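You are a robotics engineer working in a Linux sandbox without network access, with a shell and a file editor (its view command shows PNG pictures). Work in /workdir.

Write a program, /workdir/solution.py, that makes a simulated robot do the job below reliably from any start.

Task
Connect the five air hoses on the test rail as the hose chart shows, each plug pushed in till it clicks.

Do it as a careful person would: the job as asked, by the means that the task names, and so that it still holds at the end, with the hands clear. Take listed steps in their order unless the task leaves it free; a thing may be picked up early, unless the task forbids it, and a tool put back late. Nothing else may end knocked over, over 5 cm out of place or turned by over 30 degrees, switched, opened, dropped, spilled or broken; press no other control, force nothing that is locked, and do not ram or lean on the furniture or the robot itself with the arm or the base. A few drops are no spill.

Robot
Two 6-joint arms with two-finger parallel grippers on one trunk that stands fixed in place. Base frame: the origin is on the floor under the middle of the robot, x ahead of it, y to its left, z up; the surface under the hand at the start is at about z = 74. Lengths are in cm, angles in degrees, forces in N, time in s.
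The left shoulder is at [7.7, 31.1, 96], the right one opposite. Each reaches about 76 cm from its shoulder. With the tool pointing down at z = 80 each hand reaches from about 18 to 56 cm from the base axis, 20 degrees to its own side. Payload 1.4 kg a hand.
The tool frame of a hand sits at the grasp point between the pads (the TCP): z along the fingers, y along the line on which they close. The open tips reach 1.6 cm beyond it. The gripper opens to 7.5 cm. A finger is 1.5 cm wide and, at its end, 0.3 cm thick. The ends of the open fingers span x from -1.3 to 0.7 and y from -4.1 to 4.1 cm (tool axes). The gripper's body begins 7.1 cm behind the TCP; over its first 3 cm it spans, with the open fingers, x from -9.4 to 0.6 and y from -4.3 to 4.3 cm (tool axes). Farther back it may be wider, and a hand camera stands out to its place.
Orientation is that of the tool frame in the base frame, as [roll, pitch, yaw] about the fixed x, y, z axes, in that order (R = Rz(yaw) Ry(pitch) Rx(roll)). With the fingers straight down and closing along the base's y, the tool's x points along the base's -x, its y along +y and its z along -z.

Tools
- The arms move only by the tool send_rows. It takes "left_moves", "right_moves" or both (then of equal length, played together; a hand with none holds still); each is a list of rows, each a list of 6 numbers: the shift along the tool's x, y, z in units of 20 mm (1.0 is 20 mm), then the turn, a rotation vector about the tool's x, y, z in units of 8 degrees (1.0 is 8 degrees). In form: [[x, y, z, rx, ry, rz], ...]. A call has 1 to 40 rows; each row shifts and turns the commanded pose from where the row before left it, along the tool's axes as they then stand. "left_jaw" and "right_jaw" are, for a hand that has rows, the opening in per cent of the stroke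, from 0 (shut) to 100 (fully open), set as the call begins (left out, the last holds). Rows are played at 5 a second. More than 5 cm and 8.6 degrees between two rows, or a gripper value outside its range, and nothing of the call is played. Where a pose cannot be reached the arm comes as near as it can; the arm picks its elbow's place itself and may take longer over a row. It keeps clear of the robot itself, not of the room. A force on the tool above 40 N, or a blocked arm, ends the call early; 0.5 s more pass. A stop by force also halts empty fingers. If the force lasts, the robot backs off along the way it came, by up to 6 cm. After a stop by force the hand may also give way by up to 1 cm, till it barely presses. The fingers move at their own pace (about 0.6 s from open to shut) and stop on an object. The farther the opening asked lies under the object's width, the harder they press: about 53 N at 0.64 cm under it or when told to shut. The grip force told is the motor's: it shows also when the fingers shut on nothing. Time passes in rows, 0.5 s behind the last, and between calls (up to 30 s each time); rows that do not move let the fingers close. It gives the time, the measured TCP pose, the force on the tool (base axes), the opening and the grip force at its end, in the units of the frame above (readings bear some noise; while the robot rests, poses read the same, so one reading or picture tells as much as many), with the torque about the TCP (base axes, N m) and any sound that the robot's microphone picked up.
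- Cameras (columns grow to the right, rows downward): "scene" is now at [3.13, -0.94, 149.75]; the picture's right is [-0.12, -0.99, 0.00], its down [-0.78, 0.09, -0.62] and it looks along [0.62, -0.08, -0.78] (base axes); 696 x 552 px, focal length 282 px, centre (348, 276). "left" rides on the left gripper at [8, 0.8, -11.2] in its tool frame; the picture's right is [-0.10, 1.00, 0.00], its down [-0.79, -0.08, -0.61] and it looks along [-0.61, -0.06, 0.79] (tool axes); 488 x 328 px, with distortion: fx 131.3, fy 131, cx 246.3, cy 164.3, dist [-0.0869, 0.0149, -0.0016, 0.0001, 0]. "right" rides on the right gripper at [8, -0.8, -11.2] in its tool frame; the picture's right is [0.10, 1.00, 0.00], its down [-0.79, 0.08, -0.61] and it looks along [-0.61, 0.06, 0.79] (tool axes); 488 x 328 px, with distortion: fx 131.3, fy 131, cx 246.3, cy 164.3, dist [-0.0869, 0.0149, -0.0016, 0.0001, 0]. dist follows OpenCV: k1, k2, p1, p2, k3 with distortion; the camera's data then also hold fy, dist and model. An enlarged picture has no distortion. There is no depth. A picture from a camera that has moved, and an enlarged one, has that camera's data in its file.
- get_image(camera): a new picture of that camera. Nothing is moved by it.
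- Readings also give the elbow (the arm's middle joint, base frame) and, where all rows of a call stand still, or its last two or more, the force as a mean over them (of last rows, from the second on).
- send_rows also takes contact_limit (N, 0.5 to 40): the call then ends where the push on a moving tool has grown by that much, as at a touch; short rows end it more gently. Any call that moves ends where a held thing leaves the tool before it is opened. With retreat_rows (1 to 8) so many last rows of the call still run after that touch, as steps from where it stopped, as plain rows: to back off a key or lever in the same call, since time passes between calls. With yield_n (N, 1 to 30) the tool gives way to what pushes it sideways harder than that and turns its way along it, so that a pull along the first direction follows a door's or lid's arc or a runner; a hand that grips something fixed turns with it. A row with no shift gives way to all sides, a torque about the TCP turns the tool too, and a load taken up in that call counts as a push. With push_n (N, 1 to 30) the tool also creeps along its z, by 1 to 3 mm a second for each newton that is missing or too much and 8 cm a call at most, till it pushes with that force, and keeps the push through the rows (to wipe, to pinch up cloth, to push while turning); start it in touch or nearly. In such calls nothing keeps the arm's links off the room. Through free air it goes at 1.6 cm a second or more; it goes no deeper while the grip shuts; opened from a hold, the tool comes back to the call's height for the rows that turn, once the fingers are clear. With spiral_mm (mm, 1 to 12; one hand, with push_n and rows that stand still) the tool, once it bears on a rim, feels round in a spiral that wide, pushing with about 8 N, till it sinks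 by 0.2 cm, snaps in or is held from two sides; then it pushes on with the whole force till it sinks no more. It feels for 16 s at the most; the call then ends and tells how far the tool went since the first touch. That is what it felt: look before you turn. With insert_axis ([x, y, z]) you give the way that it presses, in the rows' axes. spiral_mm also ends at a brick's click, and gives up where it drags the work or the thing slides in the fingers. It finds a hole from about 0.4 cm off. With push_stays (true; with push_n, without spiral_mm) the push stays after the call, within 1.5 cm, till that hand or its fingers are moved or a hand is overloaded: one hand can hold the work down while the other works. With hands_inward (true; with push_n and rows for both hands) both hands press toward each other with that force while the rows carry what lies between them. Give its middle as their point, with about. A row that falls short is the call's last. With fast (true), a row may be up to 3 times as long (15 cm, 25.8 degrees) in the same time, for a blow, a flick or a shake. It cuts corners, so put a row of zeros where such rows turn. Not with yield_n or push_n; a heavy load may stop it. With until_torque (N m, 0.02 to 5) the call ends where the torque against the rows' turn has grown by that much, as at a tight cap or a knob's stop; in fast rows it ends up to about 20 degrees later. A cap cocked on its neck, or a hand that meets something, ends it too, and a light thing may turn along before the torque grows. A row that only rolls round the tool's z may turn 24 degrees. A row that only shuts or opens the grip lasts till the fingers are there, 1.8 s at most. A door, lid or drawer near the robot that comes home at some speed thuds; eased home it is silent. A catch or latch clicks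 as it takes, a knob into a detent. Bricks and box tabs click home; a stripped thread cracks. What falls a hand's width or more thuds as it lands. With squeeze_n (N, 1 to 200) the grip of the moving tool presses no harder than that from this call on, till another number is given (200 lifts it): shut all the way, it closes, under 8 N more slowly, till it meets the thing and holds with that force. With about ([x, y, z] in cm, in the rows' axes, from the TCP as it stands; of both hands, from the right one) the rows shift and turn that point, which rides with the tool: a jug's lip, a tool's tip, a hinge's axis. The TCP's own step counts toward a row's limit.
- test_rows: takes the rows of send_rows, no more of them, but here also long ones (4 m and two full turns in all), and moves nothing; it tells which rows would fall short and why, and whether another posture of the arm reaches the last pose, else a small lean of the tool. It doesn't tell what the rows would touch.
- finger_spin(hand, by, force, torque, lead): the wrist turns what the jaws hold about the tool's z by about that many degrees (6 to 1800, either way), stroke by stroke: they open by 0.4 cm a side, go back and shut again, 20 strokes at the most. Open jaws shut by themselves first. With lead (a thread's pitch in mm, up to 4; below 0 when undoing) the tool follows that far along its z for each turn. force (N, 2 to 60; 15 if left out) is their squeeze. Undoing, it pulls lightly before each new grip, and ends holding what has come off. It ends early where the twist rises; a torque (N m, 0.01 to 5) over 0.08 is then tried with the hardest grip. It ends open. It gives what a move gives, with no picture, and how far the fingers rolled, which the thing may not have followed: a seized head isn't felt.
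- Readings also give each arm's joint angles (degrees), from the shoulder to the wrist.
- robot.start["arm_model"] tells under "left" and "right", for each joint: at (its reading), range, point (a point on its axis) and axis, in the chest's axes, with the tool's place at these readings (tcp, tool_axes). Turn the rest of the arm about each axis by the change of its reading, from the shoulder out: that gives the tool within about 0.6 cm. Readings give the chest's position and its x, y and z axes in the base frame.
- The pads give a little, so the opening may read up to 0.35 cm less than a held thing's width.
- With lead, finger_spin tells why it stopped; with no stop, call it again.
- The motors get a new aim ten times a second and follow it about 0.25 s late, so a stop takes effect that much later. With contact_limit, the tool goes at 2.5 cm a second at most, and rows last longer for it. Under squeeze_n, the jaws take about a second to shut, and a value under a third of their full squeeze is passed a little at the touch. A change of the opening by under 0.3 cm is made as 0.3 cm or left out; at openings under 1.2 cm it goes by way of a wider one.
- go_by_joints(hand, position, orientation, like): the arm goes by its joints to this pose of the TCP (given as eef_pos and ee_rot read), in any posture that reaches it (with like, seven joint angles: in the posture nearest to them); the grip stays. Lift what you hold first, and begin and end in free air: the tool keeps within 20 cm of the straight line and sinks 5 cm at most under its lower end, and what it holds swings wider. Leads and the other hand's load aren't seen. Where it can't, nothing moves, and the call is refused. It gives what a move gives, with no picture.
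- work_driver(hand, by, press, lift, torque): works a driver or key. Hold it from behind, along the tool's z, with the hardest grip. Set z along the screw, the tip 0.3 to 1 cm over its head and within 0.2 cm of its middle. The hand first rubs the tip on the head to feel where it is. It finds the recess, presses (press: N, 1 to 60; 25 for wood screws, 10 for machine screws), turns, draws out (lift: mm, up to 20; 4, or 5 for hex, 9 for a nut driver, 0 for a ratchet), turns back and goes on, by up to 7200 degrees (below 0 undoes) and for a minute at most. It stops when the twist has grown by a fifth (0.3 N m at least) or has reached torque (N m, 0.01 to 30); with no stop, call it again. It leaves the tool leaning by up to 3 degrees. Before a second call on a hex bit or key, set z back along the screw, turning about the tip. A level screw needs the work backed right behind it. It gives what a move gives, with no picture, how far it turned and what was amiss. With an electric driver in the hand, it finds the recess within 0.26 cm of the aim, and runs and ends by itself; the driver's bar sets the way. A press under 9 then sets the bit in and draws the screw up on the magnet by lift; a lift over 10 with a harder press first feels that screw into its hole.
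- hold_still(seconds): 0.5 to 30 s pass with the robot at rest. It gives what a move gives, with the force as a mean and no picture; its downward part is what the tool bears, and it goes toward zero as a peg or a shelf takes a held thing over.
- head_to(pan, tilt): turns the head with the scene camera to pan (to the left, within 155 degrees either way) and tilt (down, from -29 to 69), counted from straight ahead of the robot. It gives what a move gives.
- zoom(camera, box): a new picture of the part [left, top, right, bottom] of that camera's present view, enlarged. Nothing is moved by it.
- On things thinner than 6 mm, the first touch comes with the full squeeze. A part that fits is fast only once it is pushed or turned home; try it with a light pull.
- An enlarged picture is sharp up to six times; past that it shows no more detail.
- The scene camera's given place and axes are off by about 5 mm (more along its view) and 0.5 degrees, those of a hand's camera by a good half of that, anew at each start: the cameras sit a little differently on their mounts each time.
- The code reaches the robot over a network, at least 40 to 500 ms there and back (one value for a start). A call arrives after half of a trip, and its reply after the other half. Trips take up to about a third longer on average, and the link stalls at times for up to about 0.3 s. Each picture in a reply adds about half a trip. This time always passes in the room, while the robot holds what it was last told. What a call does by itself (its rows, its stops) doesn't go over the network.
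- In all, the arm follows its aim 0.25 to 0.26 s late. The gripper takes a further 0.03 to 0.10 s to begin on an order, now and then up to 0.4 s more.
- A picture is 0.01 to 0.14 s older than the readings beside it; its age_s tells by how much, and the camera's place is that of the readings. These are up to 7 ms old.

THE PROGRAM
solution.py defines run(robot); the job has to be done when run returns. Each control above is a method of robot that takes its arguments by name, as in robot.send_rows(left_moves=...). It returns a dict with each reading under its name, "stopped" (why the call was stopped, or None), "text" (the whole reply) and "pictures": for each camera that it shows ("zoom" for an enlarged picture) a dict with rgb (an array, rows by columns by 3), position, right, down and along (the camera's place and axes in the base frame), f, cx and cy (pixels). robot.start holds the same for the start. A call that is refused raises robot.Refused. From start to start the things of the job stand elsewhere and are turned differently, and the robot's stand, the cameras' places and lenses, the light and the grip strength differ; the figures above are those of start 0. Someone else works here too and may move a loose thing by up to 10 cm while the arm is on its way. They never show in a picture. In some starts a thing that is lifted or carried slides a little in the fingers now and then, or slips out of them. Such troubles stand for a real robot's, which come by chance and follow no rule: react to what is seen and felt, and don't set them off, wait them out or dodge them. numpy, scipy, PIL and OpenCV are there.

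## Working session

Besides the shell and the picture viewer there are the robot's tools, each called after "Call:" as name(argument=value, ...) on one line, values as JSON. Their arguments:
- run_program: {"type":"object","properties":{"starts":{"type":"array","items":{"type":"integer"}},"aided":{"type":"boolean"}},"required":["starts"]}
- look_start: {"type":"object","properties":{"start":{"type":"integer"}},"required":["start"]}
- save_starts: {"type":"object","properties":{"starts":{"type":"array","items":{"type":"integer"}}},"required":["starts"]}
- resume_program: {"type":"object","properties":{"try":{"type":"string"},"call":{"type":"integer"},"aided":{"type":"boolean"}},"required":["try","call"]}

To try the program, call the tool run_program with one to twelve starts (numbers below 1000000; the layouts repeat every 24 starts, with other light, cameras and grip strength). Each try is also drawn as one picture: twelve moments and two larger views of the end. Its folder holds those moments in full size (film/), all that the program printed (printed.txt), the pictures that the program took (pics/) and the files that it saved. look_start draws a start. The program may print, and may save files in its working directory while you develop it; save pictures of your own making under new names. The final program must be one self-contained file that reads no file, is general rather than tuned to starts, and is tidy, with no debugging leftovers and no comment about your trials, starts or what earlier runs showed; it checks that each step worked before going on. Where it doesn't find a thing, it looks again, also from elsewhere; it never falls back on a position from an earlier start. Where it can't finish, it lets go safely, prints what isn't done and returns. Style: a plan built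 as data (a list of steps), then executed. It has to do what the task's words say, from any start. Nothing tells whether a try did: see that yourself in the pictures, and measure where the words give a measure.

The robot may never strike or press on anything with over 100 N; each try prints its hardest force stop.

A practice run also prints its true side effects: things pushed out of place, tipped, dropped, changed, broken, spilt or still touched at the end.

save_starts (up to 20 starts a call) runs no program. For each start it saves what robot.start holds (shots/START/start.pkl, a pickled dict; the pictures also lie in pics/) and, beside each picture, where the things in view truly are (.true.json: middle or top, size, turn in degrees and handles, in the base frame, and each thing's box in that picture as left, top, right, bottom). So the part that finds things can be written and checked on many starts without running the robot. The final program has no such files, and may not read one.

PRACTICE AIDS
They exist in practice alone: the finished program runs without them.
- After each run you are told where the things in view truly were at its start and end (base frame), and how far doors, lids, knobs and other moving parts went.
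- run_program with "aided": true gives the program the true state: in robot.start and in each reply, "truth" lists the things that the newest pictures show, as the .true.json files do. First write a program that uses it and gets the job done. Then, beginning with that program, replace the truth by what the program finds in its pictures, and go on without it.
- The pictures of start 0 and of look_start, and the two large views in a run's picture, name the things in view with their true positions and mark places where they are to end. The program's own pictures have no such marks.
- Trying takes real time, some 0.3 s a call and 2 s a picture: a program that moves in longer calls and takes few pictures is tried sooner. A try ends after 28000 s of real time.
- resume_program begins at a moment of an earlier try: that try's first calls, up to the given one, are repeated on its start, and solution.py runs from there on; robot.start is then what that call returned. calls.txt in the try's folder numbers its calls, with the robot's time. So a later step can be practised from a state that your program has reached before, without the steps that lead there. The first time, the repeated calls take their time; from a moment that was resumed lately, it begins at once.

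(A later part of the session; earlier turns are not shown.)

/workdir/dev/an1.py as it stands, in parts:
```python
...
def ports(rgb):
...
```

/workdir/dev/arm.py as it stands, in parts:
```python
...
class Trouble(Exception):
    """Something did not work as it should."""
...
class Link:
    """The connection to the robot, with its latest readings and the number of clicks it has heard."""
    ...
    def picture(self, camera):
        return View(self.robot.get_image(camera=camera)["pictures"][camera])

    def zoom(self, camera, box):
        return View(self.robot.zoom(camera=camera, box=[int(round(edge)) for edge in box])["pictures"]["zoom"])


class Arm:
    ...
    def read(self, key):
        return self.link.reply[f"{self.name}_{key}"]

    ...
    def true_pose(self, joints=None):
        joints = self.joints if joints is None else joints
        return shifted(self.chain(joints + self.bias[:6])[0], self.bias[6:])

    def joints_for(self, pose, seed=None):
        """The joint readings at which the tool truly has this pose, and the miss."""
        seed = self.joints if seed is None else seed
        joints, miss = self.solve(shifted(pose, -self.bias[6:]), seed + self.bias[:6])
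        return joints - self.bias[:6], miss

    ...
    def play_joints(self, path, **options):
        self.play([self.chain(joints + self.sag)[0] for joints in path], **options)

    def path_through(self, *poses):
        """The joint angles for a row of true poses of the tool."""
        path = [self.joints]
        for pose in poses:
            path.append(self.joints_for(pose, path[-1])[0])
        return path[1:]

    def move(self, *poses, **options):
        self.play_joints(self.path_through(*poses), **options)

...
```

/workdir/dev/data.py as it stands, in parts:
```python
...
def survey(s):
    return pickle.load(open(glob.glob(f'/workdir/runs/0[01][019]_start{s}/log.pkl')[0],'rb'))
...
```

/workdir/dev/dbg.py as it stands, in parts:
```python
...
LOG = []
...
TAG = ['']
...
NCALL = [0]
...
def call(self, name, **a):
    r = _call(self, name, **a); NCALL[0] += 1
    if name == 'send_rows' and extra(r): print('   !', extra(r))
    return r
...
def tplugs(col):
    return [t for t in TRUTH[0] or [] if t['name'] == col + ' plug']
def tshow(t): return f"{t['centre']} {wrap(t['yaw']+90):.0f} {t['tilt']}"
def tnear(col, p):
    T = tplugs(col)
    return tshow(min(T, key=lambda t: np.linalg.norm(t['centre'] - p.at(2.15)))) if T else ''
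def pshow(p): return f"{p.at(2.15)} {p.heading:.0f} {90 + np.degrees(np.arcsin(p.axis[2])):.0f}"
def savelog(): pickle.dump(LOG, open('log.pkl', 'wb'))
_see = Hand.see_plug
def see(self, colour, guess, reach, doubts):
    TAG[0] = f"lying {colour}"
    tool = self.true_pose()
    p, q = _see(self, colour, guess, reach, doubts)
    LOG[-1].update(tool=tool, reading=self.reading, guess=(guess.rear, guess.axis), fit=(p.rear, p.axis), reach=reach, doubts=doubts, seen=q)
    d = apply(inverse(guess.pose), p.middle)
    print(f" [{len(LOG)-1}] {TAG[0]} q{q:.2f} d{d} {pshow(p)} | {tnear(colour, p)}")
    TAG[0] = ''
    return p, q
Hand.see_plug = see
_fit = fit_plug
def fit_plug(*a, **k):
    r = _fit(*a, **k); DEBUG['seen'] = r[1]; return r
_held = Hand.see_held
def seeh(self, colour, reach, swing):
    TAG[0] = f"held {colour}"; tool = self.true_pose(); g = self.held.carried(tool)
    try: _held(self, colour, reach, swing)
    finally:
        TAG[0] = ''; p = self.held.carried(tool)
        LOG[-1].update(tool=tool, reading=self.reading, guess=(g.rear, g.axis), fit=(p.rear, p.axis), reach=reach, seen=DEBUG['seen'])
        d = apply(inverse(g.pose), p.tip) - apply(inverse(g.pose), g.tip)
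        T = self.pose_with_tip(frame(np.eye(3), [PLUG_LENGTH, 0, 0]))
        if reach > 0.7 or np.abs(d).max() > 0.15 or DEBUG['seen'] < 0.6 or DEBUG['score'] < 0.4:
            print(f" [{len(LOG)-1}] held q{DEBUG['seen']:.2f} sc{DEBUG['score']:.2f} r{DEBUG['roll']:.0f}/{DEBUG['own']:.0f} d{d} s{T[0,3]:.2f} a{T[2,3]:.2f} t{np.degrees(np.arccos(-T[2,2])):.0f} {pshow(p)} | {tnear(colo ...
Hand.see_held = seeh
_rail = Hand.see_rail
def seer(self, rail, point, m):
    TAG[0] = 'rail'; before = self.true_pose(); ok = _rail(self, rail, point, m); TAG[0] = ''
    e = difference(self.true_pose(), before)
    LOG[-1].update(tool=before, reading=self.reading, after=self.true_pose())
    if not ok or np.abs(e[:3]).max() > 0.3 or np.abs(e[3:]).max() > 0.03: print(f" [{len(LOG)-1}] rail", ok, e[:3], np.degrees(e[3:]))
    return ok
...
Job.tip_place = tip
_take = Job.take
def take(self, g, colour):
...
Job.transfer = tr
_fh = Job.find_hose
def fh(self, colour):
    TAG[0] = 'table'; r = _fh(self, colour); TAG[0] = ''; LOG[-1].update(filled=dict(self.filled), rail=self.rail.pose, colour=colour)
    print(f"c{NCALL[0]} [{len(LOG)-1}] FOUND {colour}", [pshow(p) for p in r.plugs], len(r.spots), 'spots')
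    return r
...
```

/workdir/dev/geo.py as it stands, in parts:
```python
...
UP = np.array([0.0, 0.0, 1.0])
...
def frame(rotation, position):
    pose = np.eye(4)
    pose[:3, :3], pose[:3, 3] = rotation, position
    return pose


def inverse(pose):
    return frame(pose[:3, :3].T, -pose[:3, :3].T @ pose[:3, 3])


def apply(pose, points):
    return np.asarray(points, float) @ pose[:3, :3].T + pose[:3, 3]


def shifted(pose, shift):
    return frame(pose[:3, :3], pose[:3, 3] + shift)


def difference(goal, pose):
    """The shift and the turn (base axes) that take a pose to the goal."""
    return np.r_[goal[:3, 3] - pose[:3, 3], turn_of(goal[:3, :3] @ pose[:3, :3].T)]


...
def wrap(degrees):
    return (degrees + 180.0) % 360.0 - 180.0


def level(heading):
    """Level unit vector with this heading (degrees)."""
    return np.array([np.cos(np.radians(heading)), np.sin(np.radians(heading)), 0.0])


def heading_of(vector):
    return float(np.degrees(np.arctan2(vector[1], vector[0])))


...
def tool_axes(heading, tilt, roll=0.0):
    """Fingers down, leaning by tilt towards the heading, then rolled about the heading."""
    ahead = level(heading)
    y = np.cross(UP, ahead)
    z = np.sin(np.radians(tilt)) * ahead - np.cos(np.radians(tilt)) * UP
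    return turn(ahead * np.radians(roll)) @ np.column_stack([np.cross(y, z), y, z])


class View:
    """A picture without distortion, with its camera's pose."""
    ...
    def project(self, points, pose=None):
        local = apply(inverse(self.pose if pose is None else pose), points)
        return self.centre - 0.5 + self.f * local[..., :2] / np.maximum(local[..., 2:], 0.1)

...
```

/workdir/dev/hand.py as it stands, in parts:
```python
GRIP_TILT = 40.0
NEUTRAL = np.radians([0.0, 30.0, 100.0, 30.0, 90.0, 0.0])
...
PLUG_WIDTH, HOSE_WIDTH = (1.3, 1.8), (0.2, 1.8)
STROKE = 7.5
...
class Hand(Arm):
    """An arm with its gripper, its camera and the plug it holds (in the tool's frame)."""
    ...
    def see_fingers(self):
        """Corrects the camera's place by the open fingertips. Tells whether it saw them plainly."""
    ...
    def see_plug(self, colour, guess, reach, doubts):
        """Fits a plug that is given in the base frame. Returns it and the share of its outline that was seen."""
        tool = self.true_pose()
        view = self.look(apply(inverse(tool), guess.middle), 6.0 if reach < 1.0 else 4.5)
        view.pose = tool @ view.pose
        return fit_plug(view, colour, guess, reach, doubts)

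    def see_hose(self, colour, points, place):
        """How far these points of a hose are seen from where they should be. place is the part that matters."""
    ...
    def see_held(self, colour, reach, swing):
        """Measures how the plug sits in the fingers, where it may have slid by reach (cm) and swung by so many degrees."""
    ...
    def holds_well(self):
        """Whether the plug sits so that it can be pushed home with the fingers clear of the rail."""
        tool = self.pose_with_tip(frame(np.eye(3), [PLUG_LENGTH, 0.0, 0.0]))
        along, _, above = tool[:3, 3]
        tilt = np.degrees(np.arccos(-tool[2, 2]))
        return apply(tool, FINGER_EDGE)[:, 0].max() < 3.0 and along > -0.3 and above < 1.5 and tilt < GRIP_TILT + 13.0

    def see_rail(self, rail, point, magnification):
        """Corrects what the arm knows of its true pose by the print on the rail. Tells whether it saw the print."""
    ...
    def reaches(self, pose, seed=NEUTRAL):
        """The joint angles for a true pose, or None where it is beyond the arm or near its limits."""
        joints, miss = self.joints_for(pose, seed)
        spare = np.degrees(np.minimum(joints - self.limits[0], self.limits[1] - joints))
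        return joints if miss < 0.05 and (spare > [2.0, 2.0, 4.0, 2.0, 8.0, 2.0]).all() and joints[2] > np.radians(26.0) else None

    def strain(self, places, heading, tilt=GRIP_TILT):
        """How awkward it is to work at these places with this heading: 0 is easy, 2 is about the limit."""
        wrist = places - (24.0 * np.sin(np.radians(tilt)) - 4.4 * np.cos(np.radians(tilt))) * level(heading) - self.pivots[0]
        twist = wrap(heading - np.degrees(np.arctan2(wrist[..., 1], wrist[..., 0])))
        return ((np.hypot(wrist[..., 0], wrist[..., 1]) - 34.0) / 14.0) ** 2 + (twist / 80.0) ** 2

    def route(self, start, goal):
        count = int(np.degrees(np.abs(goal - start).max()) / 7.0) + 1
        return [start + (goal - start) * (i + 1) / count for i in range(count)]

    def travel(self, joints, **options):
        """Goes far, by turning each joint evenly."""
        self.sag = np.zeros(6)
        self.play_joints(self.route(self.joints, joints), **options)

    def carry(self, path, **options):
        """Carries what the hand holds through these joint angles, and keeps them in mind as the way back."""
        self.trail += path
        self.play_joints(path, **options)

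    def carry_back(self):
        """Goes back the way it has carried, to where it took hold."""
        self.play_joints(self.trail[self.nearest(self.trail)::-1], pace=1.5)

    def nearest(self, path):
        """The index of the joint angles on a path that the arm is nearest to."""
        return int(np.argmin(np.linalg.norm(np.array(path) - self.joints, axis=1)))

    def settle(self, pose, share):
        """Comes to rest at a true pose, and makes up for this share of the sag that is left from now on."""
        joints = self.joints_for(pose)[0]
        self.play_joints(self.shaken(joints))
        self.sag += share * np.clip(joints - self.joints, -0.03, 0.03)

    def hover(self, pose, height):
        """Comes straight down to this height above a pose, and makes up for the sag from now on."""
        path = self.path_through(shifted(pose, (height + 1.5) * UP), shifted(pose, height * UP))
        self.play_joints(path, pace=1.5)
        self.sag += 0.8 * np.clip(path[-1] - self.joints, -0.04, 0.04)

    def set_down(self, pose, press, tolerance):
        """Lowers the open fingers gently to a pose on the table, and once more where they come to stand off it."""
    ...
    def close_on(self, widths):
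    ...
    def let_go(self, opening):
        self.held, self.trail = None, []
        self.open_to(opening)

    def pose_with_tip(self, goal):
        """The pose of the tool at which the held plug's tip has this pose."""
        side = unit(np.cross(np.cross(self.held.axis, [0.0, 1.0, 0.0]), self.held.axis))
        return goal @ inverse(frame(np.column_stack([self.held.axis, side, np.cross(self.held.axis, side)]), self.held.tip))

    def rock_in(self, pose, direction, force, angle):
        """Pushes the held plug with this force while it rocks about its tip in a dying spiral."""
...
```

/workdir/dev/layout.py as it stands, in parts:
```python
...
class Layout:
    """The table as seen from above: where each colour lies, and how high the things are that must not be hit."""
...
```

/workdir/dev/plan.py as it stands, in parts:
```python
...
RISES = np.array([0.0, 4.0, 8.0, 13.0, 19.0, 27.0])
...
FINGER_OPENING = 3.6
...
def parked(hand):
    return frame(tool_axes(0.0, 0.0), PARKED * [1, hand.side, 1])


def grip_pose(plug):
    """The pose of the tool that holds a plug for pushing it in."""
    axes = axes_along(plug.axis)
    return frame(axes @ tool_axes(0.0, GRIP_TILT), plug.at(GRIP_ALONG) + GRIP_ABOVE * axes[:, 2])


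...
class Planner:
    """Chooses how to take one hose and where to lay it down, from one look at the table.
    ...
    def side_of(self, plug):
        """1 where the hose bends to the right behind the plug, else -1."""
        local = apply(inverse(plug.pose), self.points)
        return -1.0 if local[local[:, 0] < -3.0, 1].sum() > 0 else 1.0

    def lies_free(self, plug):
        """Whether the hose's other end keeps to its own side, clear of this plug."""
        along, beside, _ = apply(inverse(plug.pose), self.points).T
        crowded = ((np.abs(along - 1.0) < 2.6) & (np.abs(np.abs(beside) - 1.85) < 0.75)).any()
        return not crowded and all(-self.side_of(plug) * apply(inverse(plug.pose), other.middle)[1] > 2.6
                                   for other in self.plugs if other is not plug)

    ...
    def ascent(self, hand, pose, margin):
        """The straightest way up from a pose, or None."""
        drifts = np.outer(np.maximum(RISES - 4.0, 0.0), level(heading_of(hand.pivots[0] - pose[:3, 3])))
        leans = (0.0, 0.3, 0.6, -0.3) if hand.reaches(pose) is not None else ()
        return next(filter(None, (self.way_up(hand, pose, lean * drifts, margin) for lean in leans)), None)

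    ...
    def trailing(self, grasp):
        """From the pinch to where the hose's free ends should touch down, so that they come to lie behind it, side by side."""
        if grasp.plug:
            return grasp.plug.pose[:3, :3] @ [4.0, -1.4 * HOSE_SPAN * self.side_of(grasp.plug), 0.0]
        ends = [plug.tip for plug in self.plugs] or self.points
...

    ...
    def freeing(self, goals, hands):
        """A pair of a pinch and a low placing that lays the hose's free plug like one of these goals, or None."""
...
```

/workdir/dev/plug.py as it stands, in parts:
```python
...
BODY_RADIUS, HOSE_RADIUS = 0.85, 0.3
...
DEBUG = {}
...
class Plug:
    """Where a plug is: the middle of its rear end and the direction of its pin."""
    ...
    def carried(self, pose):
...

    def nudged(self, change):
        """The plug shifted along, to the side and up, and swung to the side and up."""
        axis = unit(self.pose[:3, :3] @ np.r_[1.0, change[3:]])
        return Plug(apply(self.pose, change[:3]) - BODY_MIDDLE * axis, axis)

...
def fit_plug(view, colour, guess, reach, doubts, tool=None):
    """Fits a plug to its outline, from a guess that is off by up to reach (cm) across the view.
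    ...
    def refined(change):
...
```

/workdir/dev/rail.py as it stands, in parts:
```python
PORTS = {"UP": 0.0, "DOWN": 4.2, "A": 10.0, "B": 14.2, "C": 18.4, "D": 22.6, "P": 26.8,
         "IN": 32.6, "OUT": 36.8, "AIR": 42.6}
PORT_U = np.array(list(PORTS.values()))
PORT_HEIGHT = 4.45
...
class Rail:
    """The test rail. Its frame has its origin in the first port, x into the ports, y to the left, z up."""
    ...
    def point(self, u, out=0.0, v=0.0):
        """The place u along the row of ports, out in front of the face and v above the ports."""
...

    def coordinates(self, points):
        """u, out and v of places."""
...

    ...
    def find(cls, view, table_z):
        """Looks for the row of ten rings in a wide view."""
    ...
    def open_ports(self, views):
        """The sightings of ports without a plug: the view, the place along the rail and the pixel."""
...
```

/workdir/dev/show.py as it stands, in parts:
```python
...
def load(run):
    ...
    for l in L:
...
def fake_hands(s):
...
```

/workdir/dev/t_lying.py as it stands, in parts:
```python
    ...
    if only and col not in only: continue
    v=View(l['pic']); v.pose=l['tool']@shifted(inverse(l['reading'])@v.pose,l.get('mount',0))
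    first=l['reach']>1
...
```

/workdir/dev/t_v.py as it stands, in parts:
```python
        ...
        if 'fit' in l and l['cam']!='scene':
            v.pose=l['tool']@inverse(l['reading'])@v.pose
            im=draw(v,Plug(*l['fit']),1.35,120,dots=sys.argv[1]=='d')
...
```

```bash
cd /workdir/dev; sed -i 's/(spare > \[2.0, 2.0, 4.0, 2.0, 8.0, 2.0\])/(spare > [1.0, 1.0, 1.0, 1.0, 7.0, 1.0])/' hand.py
cat > job.py <<'E'


SAFE_HEIGHT = 20.0
TABLE_Z = 74.0
HEAD_POSES = [(0, 55), (-18, 50), (18, 50)]
AIMS = [(0.0, 0.0), (0.0, -0.2), (0.0, 0.2), (0.22, 0.0), (-0.22, 0.0)]
PUSHES = (19.0, 24.0, 29.0)


class Job:
    """The steps of the job. Each one looks first, checks what it did and raises Trouble where that failed."""

    def __init__(self, robot):
        self.link = Link(robot)
        self.hands = [Hand(self.link, name) for name in ("left", "right")]
        self.table_z = TABLE_Z
        self.rail = self.scene = self.head = None
        self.filled, self.failures = {}, 0

    # Looking

    def clear_view(self, head=HEAD_POSES[0]):
        for hand in self.hands:
            self.park(hand)
        if head != self.head:
            self.link.call("head_to", pan=head[0], tilt=head[1])
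            self.head, self.scene = head, self.link.picture("scene")

    def scene_view(self, points):
        """An enlarged view of the head's camera that shows these places."""
        pixels = self.scene.project(points).reshape(-1, 2)
        middle, half = (pixels.max(0) + pixels.min(0)) / 2, np.maximum(np.ptp(pixels, axis=0) / 2, self.scene.size / 12.0)
        return self.link.zoom("scene", np.r_[np.maximum(middle - half, 0), np.minimum(middle + half, self.scene.size)])

    def face_views(self, rail):
        return [self.scene_view(rail.point(u)) for u in (6.0, 21.3, 36.6)]

    def find_rail(self):
        for head in HEAD_POSES:
            self.clear_view(head)
            rail = Rail.find(self.scene_view([[44, 36, TABLE_Z + 4], [44, -36, TABLE_Z + 4], [64, 0, TABLE_Z + 4]]), TABLE_Z)
            rail = rail and rail.refined(self.face_views(rail))
            if rail:
                self.rail, self.table_z = rail, rail.table_z
                return
        raise Trouble("the rail is not to be seen")

    def calibrate(self, name):
        """Lets a hand look at its own fingers and at the rail's print, to learn where it truly is."""
        hand = next(hand for hand in self.hands if hand.name == name)
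        for shift in (0.0, 7.0, -7.0, 14.0):
            hand.move(shifted(parked(hand), [0.0, shift * hand.side, 0.0]), pace=4.0, jaw=100, rest=2)
            if hand.see_fingers():
                break
        for offset in (12.0, 16.0, 8.0):
            u = PORT_U[-1] / 2 - offset * hand.side
            pose = frame(tool_axes(self.rail.heading, GRIP_TILT - 10), self.rail.point(u, 7.0, 7.0))
            hand.travel(hand.joints_for(shifted(pose, 9.0 * UP), NEUTRAL)[0], pace=4.5)
            hand.move(pose, pace=3.0)
            if hand.see_rail(self.rail, self.rail.point(u), 2.0):
                hand.calibrated = True
                return self.park(hand)
        raise Trouble(f"the {name} hand does not make out the rail")

    def find_hose(self, colour):
        for head in HEAD_POSES:
            self.clear_view(head)
            halves = [[[x, y * side, self.table_z] for x, y in ((21, -3), (21, 52), (85, -3))] for side in (1, -1)]
            layout = Layout([self.scene_view(half) for half in halves], self.rail, self.filled)
            planner = Planner(layout, self.hands, colour, 0.6 * self.failures)
            if planner.plugs or planner.spots:
                return planner
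        raise Trouble(f"the {colour} hose is not to be seen")

    def inspect(self):
        """Looks whether the plugs are still in their ports."""
        self.clear_view()
        empty = {u for _, u, _ in self.rail.open_ports(self.face_views(self.rail))}
        self.filled = {port: colour for port, colour in self.filled.items() if PORTS[port] not in empty}

    # Moving hoses

    def park(self, hand):
        way_out, hand.way_out = hand.way_out, []
        if way_out:
            hand.play_joints(way_out[max(hand.nearest(way_out), 1):], pace=3.0)
        pose = hand.true_pose()
        if np.linalg.norm(difference(parked(hand), pose)[:3]) > 4.0:
            rise = self.table_z + SAFE_HEIGHT - pose[2, 3]
            if rise > 2.0:
                hand.move(shifted(pose, rise * UP), pace=4.0)
            hand.travel(hand.joints_for(parked(hand), NEUTRAL)[0], pace=4.5)

    def approach(self, grasp, stage):
        """Brings the open hand down to this stage of the grasp's ascent."""
        hand = grasp.hand
        hand.travel(grasp.ascent[-1], pace=4.5, jaw=100.0 * grasp.opening / STROKE)
        hand.way_out = grasp.ascent
        hand.play_joints(grasp.ascent[stage:][::-1], pace=3.0)

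    def grip(self, grasp, colour):
        """Takes a plug for pushing it in, and measures how it sits in the fingers."""
        hand = grasp.hand
        self.approach(grasp, 1)
        plug = hand.see_plug(colour, grasp.plug, 2.4, [1.5, 1.5, 1.0, 10.0, 7.0])
        hand.hover(grip_pose(plug.eased()), 1.8)
        plug = hand.see_plug(colour, plug, 0.8, [0.7, 0.7, 0.5, 4.0, 4.0])
        pose = grip_pose(plug.eased())
        hand.set_down(pose, 0.35, 0.33)
        hand.close_on(PLUG_WIDTH)
        hand.held, hand.rolls = plug.carried(inverse(hand.true_pose())), np.zeros(20)
        hand.carry(hand.path_through(shifted(pose, 5.0 * UP)), pace=1.5)
        hand.see_held(colour, 0.9, 4.0)
        hand.way_out = []

    def transfer(self, planner, pair):
        """Pinches a hose and lays it down elsewhere."""
        if pair is None:
            raise Trouble("there is no way to take the hose")
        grasp, placing = pair
        hand = grasp.hand
        self.approach(grasp, 2)
        pose = shifted(grasp.pose, hand.see_hose(planner.colour, planner.points, grasp.pose[:3, 3]))
        hand.hover(pose, 3.0)
        hand.set_down(pose, 0.5 if grasp.plug else 1.1, 1.0)
        hand.close_on(PLUG_WIDTH if grasp.plug else HOSE_WIDTH)
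        hand.carry(hand.path_through(shifted(pose, 3.0 * UP)) + grasp.ascent[2:], pace=2.0)
        hand.sag = np.zeros(6)
        hand.carry(hand.route(hand.joints, placing.ascent[-1]), pace=2.5, rest=2)
        hand.way_out = placing.ascent
        hand.carry(placing.ascent[-2:0:-1], pace=1.5)
        with suppress(Stopped):
            hand.move(shifted(placing.pose, 1.2 * UP), pace=1.0)
        slipped = hand.read("opening") < HOSE_WIDTH[0]
        hand.let_go(placing.opening)
        hand.move(shifted(placing.pose, 6.0 * UP), pace=2.0)
        hand.way_out = placing.ascent[3:]
        if slipped:
            raise Trouble("the hose slipped out")

    def hands_for(self, port):
        home = grip_pose(Plug(self.rail.point(PORTS[port], 1.0), self.rail.pose[:3, 0]))
        return [hand for hand in self.hands if hand.calibrated and hand.reaches(home) is not None
                and hand.strain(home[:3, 3], self.rail.heading) < 2.0]

    # Plugging in

    def plug_first(self, colour, port, landing):
        """Plugs in one end of a loose hose, so that its other end comes to lie at this place along the rail."""
        hands, u = self.hands_for(port), PORTS[port]
        side = np.sign(landing - u)
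        for moves in range(4):
            planner = self.find_hose(colour)
            wanted = [plug for plug in planner.plugs if planner.side_of(plug) == side]
            grips = planner.grips(list(filter(planner.lies_free, wanted)), hands, 0.3)
            if grips and (moves or self.failures < 2):
                break
            self.transfer(planner, planner.transfer(wanted, hands))
        else:
            raise Trouble("the plug does not come to lie within reach")
        hand, over = grips[0].hand, landing - 5.0 * side
        self.grip(grips[0], colour)
        hand.carry(grips[0].ascent[2:], pace=2.0)
        above = hand.joints_for(self.at_port(hand, over, 3.0, RISES[-1] - PORT_HEIGHT), NEUTRAL)[0]
        hand.carry(hand.route(hand.joints, above), pace=2.5, rest=2)
        hand.carry(hand.path_through(*(self.at_port(hand, over, 3.0, v) for v in (18.0, 14.0, 10.0, 6.0)),
                                     self.at_port(hand, u, 2.5, 3.0)), pace=1.5)
        self.insert(hand, colour, port)

    def plug_second(self, colour, port, first):
        """Plugs in the free end of a hose whose other end is in the first port."""
        hands, u = self.hands_for(port), PORTS[port]
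        side = np.sign(u - PORTS[first])
        for moves in range(3):
            planner = self.find_hose(colour)
            grips = planner.grips(planner.plugs, hands, -1.0)
            if grips and (moves or self.failures < 2):
                break
            goals = [Plug(self.rail.point(u, out, BODY_RADIUS - PORT_HEIGHT), level(self.rail.heading - side * swing))
                     for out, swing in product((11.0, 13.0), (30.0, 0.0, 55.0))]
            self.transfer(planner, planner.freeing(goals, hands))
        else:
            raise Trouble("the free plug does not come to lie within reach")
        hand = grips[0].hand
        self.grip(grips[0], colour)
        hand.carry(hand.path_through(shifted(hand.true_pose(), 3.0 * UP), self.at_port(hand, u, 3.0, 4.0)), pace=2.0)
        self.insert(hand, colour, port)

    def at_port(self, hand, u, out, v=0.0):
        """The tool's pose at which the held plug points into the rail, with its tip at this place."""
        return hand.pose_with_tip(frame(self.rail.pose[:3, :3], self.rail.point(u, out, v)))

    def tip_place(self, hand, colour, u, reach=0.3, swing=2.0):
        """Where the held plug's tip is seen: beside the port, out in front of it and above it."""
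        hand.see_held(colour, reach, swing)
        if not (hand.see_rail(self.rail, self.rail.point(u, 0.0, 0.5), 3.0) or hand.see_rail(self.rail, self.rail.point(u), 2.0)):
            raise Trouble("the hand does not make out the rail")
        return self.rail.coordinates(apply(hand.true_pose(), hand.held.tip)) - [u, 0.0, 0.0]

    def push(self, hand, u, depth, v, force, angle):
        with suppress(Stopped):
            hand.rock_in(self.at_port(hand, u, -depth, v), self.rail.pose[:3, 0], force, angle)

    def enter(self, hand, colour, u, beside, above):
        """Steers the pin to this spot of the port's mouth. Tells whether a light push lets it sink in."""
        hand.settle(self.at_port(hand, u, 1.6, 1.5), 0.9)
        self.tip_place(hand, colour, u, 1.2, 5.0)
        if not hand.holds_well():
            raise Trouble("the plug sits badly in the fingers")
        for _ in range(4):
            hand.settle(self.at_port(hand, u + beside, 0.65, above), 0.7)
            place = self.tip_place(hand, colour, u)
            if np.hypot(place[0] - beside, place[2] - above) < 0.14:
                break
        hand.settle(self.at_port(hand, u + beside, -0.2, above), 0.0)
        self.push(hand, u + beside, 0.3, above, 5.0, 2.0)
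        return self.tip_place(hand, colour, u)[1] < -0.25

    def press_home(self, hand, colour, u):
        """Pushes ever harder until the plug clicks, or else draws it out again. Tells whether it clicked."""
        clicks = self.link.clicks
        for force in PUSHES:
            self.push(hand, u, 0.8, 0.0, force, 6.0)
            if self.link.clicks > clicks:
                return True
            if self.tip_place(hand, colour, u, 0.6, 5.0)[1] > -0.2:
                return False
        self.push(hand, u, 0.8, 0.0, -14.0, 4.0)
        return False

    def insert(self, hand, colour, port):
        u, jams = PORTS[port], 0
        hand.trail += hand.path_through(self.at_port(hand, u, 2.2))
        for aim in AIMS:
            entered = self.enter(hand, colour, u, *aim)
            if entered and self.press_home(hand, colour, u):
                self.filled[port] = colour
                return self.withdraw(hand)
            hand.move(self.at_port(hand, u, 2.2))
            jams += entered
            if jams == 2:
                raise Trouble("the plug does not click")
        raise Trouble("the pin does not find the port")

    def withdraw(self, hand):
        hand.trail = []
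        hand.play_joints([hand.joints], pace=1.5)
        hand.let_go(2.7)
        hand.move(shifted(hand.true_pose(), 4.0 * UP - 1.5 * self.rail.pose[:3, 0]), pace=1.5)

    def recover(self):
        """Lays back what a hand still holds, and takes the hands out of the way."""
        for hand in self.hands:
            with suppress(Trouble):
                if hand.trail and hand.read("opening") > HOSE_WIDTH[0]:
                    hand.carry_back()
            with suppress(Trouble):
                hand.let_go(FINGER_OPENING)
            with suppress(Trouble):
                self.park(hand)
E
cat > main.py <<'E'


TRIES = 4
HOSES = [("blue", "AIR", "P", 31.0), ("red", "UP", "A", 11.0), ("white", "OUT", "D", 23.5),
         ("green", "IN", "C", 19.0), ("yellow", "DOWN", "B", 15.0)]


def attempt(job, step):
    """Runs one step, with a few tries. Tells whether it worked."""
    action, *arguments = step
    for job.failures in range(TRIES):
        try:
            action(job, *arguments)
            return True
        except Trouble as trouble:
            print(f"{action.__name__} {arguments}: {trouble}")
            job.recover()
    return False
E
python - <<'E'
s=open('hand.py').read()
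s=s.replace('''        """Fits a plug that is given in the base frame. Returns it and the share of its outline that was seen."""''','''        """Measures a lying plug, from a guess in the base frame."""''')
s=s.replace('''        return fit_plug(view, colour, guess, reach, doubts)
''','''        plug, seen = fit_plug(view, colour, guess, reach, doubts)
        if seen < 0.5:
            raise Trouble("the plug is not where it was")
        return plug
''')
open('hand.py','w').write(s)
s=open('plug.py').read()
s=s.replace('''    def nudged(self''','''    def eased(self):
        """The plug as far as the hand should follow its slope: not a slight one, and hardly one that points up."""
        slope = np.interp(self.axis[2], [-0.4, -0.04, 0.08, 0.2], [-0.4, 0.0, 0.0, 0.08])
        return self.nudged([0.0, 0.0, 0.0, 0.0, slope - self.axis[2]])

    def nudged(self''')
open('plug.py','w').write(s)
s=open('dbg.py').read()
a=s.index("_see = Hand.see_plug"); b=s.index("_fit = fit_plug")
s=s[:a]+'''_see = Hand.see_plug
def see(self, colour, guess, reach, doubts):
    TAG[0] = f"lying {colour}"
    tool = self.true_pose()
    try: return _see(self, colour, guess, reach, doubts)
    finally:
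        p, q = DEBUG['plug'], DEBUG['seen']
        LOG[-1].update(tool=tool, reading=self.reading, mount=self.mount_shift.copy(), guess=(guess.rear, guess.axis), fit=(p.rear, p.axis), reach=reach, doubts=doubts, seen=q)
        d = apply(inverse(guess.pose), p.middle)
        print(f" [{len(LOG)-1}] {TAG[0]} q{q:.2f} d{d} {pshow(p)} | {tnear(colour, p)}")
        TAG[0] = ''
Hand.see_plug = see
_sh = Hand.see_hose
def seehose(self, colour, points, place):
    TAG[0] = f"hose {colour}"; r = None
    try:
        r = _sh(self, colour, points, place); return r
    finally:
        TAG[0] = ''; LOG[-1].update(tool=self.true_pose(), reading=self.reading, mount=self.mount_shift.copy(), points=points, place=place, shift=r)
        print(f" [{len(LOG)-1}] hose score {DEBUG['hose']:.2f} shift {r}")
Hand.see_hose = seehose
_sf = Hand.see_fingers
def seef(self):
    TAG[0] = 'fingers'; r = _sf(self); TAG[0] = ''; print(f" [{len(LOG)-1}] fingers", self.name, r, tool_axes(0, 40) @ self.mount_shift); return r
Hand.see_fingers = seef
_co = Hand.close_on
def co(self, w):
    try: _co(self, w)
    finally: print('   closed', self.read('opening'), 'miss', *DEBUG.pop('miss', []), self.read('contact_force'))
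Hand.close_on = co
'''+s[b:]
s=s.replace("r = _fit(*a, **k); DEBUG['seen'] = r[1]; return r","r = _fit(*a, **k); DEBUG['plug'], DEBUG['seen'] = r; return r")
s=s.replace("LOG[-1].update(tool=tool, reading=self.reading, guess=(g.rear","LOG[-1].update(tool=tool, reading=self.reading, mount=self.mount_shift.copy(), guess=(g.rear")
s=s.replace("LOG[-1].update(tool=before, reading=self.reading,","LOG[-1].update(tool=before, reading=self.reading, mount=self.mount_shift.copy(),")
a=s.index("_take = Job.take"); b=s.index("_fh = Job.find_hose")
s=s[:a]+'''def gshow(g): return f"{g.hand.name} {'plug' if g.plug else 'hose'} at {np.round(g.pose[:3,3],1)} hd {wrap(heading_of(g.pose[:3,1])-90):.0f} tilt {np.degrees(np.arccos(-g.pose[2,2])):.0f} open {g.opening:.1f} cost {g.cost:.1f}"
_grip = Job.grip
def grip(self, g, colour):
    print(f"c{NCALL[0]} TAKE {colour} {gshow(g)} |", [tshow(t) for t in tplugs(colour)])
    _grip(self, g, colour)
Job.grip = grip
_tr = Job.transfer
def tr(self, planner, pair):
    if pair: print(f"c{NCALL[0]} TRANSFER {gshow(pair[0])} -> {gshow(pair[1])[10:]} trail {planner.trailing(pair[0])[:2]} |", [tshow(t) for t in tplugs(planner.colour)])
    _tr(self, planner, pair)
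Job.transfer = tr
'''+s[b:]
s=s.replace('''[pshow(p) for p in r.plugs], len(r.spots), 'spots')''','''[pshow(p) + f" s{r.side_of(p):.0f} {'free' if r.lies_free(p) else 'TANGLED'}" for p in r.plugs], len(r.spots), 'spots', f"t={self.link.reply['time_s']:.0f}")''')
open('dbg.py','w').write(s)
s=open('t_v.py').read().replace("v.pose=l['tool']@inverse(l['reading'])@v.pose","v.pose=l['tool']@shifted(inverse(l['reading'])@v.pose,l.get('mount',0))")
s=s.replace("        else:\n","        else:\n            if l.get('shift') is not None:\n                v.pose=l['tool']@shifted(inverse(l['reading'])@v.pose,l['mount'])\n                for p in v.project(l['points']+l['shift']): cv2.circle(v.rgb,tuple(np.round(p).astype(int)),1,(255,0,255),-1)\n")
open('t_v.py','w').write(s)
E
cat > t_plan.py <<'E'
exec(open('show.py').read())
RP=pickle.load(open('/workdir/pics/rails.pkl','rb'))
FIRST={'blue':('AIR',-1),'red':('UP',1),'white':('OUT',-1),'green':('IN',-1),'yellow':('DOWN',1)}
for s in [int(a) for a in sys.argv[1:]] or range(24):
    L=survey(s); rail=Rail(RP[s]); t0=time.time(); H=fake_hands(s)
    for h in H: h.bias[6]=-1.5
    lay=Layout([View(l['pic']) for l in L if l['tag']=='table'],rail,[]); txt=''
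    for c,(port,side) in FIRST.items():
        P=Planner(lay,H,c,0)
        home=grip_pose(Plug(rail.point(PORTS[port],1.0),rail.pose[:3,0]))
        able=[h for h in H if h.reaches(home) is not None and h.strain(home[:3,3],rail.heading)<2]
        want=[p for p in P.plugs if P.side_of(p)==side]
        g=P.grips(list(filter(P.lies_free,want)),able,0.3)
        txt+=f" | {c[0]}{len(able)}{len(want)}{'' if all(map(P.lies_free,want)) else 'T'} "
        if g: txt+='D'+g[0].hand.name[0]
        else:
            r=P.transfer(want,able)
            if r is None: txt+='NONE'
            else:
                g,pl=r; txt+=('h' if not g.plug else 'P' if g.plug in want else 'p')+g.hand.name[0]
                txt+=f" t{np.degrees(np.arccos(-g.pose[2,2])):.0f} k{(g.opening-3.6-.4*bool(g.plug))*28:.0f}"
                p=(want or P.plugs)[0]; m=p.carried(pl.pose@inverse(g.pose)); txt+=f" ({m.middle[0]:.0f},{m.middle[1]:.0f},{m.heading:.0f}) {pl.cost:.0f}"
        lay.shares[c]*=0
    print(s,txt,'%.0fs'%(time.time()-t0),flush=True)
E
(python t_plan.py 0 1 2 3 4 5 6 7 8 9 10 11 > /tmp/p1 2>&1 &  python t_plan.py 12 13 14 15 16 17 18 19 20 21 22 23 > /tmp/p2 2>&1; wait); cat /tmp/p1 /tmp/p2
```

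```text
0  | b11 Dr | r11 Pr t30 k22 (42,-2,-14) 2 | w11 hr t40 k0 (48,-44,7) 1 | g21 Pl t15 k-0 (41,3,75) 1 | y11 hl t40 k0 (48,42,-18) 1 17s
1  | b11 Dr | r10 NONE | w11 hr t40 k22 (50,-40,10) 1 | g21T hl t40 k0 (51,43,5) 0 | y11 hl t40 k0 (48,48,6) 1 9s
2  | b11 Dr | r11 Pr t40 k22 (44,-3,-22) 2 | w21 hr t40 k0 (49,-46,-2) 1 | g21 Dl | y11 hl t40 k0 (41,10,-100) 2 8s
3  | b11 Dr | r11 hr t15 k0 (39,-5,-99) 2 | w11 hr t40 k0 (50,-41,16) 1 | g11 Pl t15 k-0 (42,3,80) 1 | y11 NONE 15s
4  | b11 Dr | r11 hr t15 k0 (38,-6,-110) 3 | w11 hr t40 k0 (40,0,86) 1 | g21 Dl | y11 hl t44 k0 (48,38,-33) 1 11s
5  | b11 Dr | r11 Pr t40 k-0 (42,1,-84) 1 | w11 hr t40 k0 (48,-45,10) 1 | g21 Pl t40 k-0 (40,1,76) 1 | y11 hl t40 k0 (48,49,7) 1 12s
6  | b11 Dr | r11 hr t15 k0 (39,-6,-112) 3 | w11 hr t40 k0 (49,-39,26) 1 | g21T hl t30 k0 (50,39,9) 0 | y11 hl t40 k0 (49,44,-3) 1 15s
7  | b11 Dr | r11 Pr t15 k-0 (42,-3,-82) 1 | w11 hr t44 k22 (40,-9,101) 2 | g11 hl t15 k0 (39,5,90) 1 | y11 hl t40 k0 (49,48,5) 1 14s
8  | b11 Dr | r11 hr t15 k0 (38,-7,-102) 2 | w11 hr t40 k0 (51,-42,-5) 0 | g11 Pl t15 k-0 (42,3,84) 1 | y11 hl t40 k0 (47,49,5) 1 15s
9  | b11 Dr | r11 Pr t40 k22 (43,-2,-14) 2 | w11 hr t40 k0 (48,-47,8) 1 | g11 Pl t15 k-0 (42,3,88) 1 | y11 hl t40 k0 (39,5,-93) 2 14s
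10  | b11 Dr | r11 Pr t15 k-0 (41,-6,-75) 1 | w11 hr t40 k0 (40,-4,86) 1 | g21T hl t30 k0 (47,41,0) 0 | y11 hl t40 k0 (48,47,-6) 1 14s
11  | b11 Dr | r11T hr t15 k0 (38,-6,-120) 4 | w11 hr t40 k0 (48,-43,14) 1 | g21 Pl t15 k-0 (41,3,76) 1 | y11 hl t40 k0 (50,41,-14) 1 17s
12  | b11 Dr | r11 hr t15 k0 (39,-6,-90) 1 | w11 hr t40 k0 (48,-49,3) 1 | g11 Pl t40 k-0 (43,-1,13) 1 | y11 hl t40 k0 (51,39,-11) 1 13s
13  | b11 Dr | r11T Pr t30 k22 (44,-3,-21) 2 | w11 hr t40 k0 (48,-43,18) 1 | g11 Pl t40 k-0 (44,0,18) 1 | y11 hl t40 k0 (49,40,-14) 1 16s
14  | b11 Dr | r11 Pr t15 k-0 (42,-3,-84) 1 | w11 hr t40 k0 (41,-5,81) 1 | g11 hl t15 k0 (40,6,99) 2 | y11 hl t40 k0 (42,8,-81) 1 14s
15  | b11 Dr | r11 Pr t15 k22 (42,-3,-94) 2 | w11 Pr t40 k22 (47,-48,-9) 0 | g11 hl t15 k0 (40,6,94) 2 | y11 hl t44 k22 (42,6,-76) 1 17s
16  | b11 Dr | r11 Pr t15 k-0 (41,-3,-80) 1 | w21 hr t40 k0 (43,-3,63) 1 | g21 hl t40 k0 (33,-4,-83) 1 | y11 hl t44 k45 (41,9,-96) 2 14s
17  | b11 Dr | r11 Pr t30 k22 (44,-3,-21) 2 | w11 hr t40 k0 (48,-43,15) 1 | g21 Pl t40 k22 (50,38,6) 0 | y11 hl t40 k0 (42,8,-86) 2 15s
18  | b11 Dr | r11 Pr t15 k22 (42,-3,-104) 2 | w11 hr t40 k0 (48,-42,18) 1 | g21 hl t30 k0 (47,34,-15) 1 | y11 hl t40 k0 (48,49,12) 1 13s
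19  | b11 Dr | r11 Pr t15 k-0 (42,-2,-84) 1 | w11 hr t47 k0 (42,-12,96) 2 | g11 Pl t40 k22 (44,0,9) 2 | y11 hl t40 k0 (51,46,7) 0 12s
20  | b11 Dr | r11 Pr t30 k22 (44,-3,-18) 2 | w11 hr t40 k0 (48,-39,38) 1 | g11 hl t40 k45 (37,1,112) 2 | y11 hl t40 k0 (47,48,5) 1 10s
21  | b11 Dr | r11T pr t40 k-0 (42,4,22) 2 | w11 hr t40 k0 (49,-44,1) 1 | g11T Pl t15 k22 (42,10,72) 1 | y11 hl t40 k0 (48,43,-16) 1 18s
22  | b11 Dr | r11T Pr t30 k22 (44,-5,-26) 2 | w20 hr t40 k0 (33,1,84) 1 | g20 hl t40 k0 (48,47,3) 1 | y11 hl t40 k22 (48,46,-2) 0 13s
23  | b11 Dr | r11 Pr t15 k-0 (42,-3,-75) 1 | w11 hr t40 k0 (49,-39,18) 1 | g21 Dl | y11 hl t40 k0 (48,39,-30) 1 12s
```

```bash
cd /workdir; wc -l dev/*.py; cat dev/b.sh
```

```text
    24 dev/an1.py
    26 dev/an2.py
    20 dev/an3.py
    14 dev/an4.py
    48 dev/an5.py
   149 dev/arm.py
   100 dev/base.py
     6 dev/data.py
   116 dev/dbg.py
    24 dev/exp1.py
    64 dev/exp10.py
    26 dev/exp11.py
    19 dev/exp12.py
    35 dev/exp2.py
    15 dev/exp20.py
    11 dev/exp21.py
    22 dev/exp3.py
    20 dev/exp4.py
    21 dev/exp5.py
    23 dev/exp6.py
    31 dev/exp7.py
    40 dev/exp8.py
    10 dev/exp9.py
   133 dev/geo.py
   216 dev/hand.py
   164 dev/hand_v1.py
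   260 dev/job.py
   223 dev/job_v1.py
   166 dev/layout.py
    18 dev/main.py
   157 dev/plan.py
   129 dev/plan_v1.py
   192 dev/plug.py
   106 dev/plug_old.py
   129 dev/plug_v2.py
   182 dev/plug_v3.py
   201 dev/rail.py
    39 dev/show.py
    15 dev/t_029.py
    17 dev/t_aim.py
    13 dev/t_ch.py
    24 dev/t_col.py
     8 dev/t_crop.py
    14 dev/t_fing.py
    43 dev/t_held.py
    14 dev/t_ins.py
    21 dev/t_lay.py
    21 dev/t_lying.py
    10 dev/t_m.py
     8 dev/t_maps.py
    19 dev/t_none.py
    17 dev/t_p2.py
    17 dev/t_pitch.py
    24 dev/t_plan.py
    31 dev/t_plug.py
    15 dev/t_rail.py
    14 dev/t_shape.py
    16 dev/t_v.py
  3540 total
cd /workdir/dev; ./mk.sh geo.py rail.py plug.py layout.py arm.py hand.py plan.py job.py main.py dbg.py ${1:-exp20.py}; cd ..; python -c "import solution"; date
```

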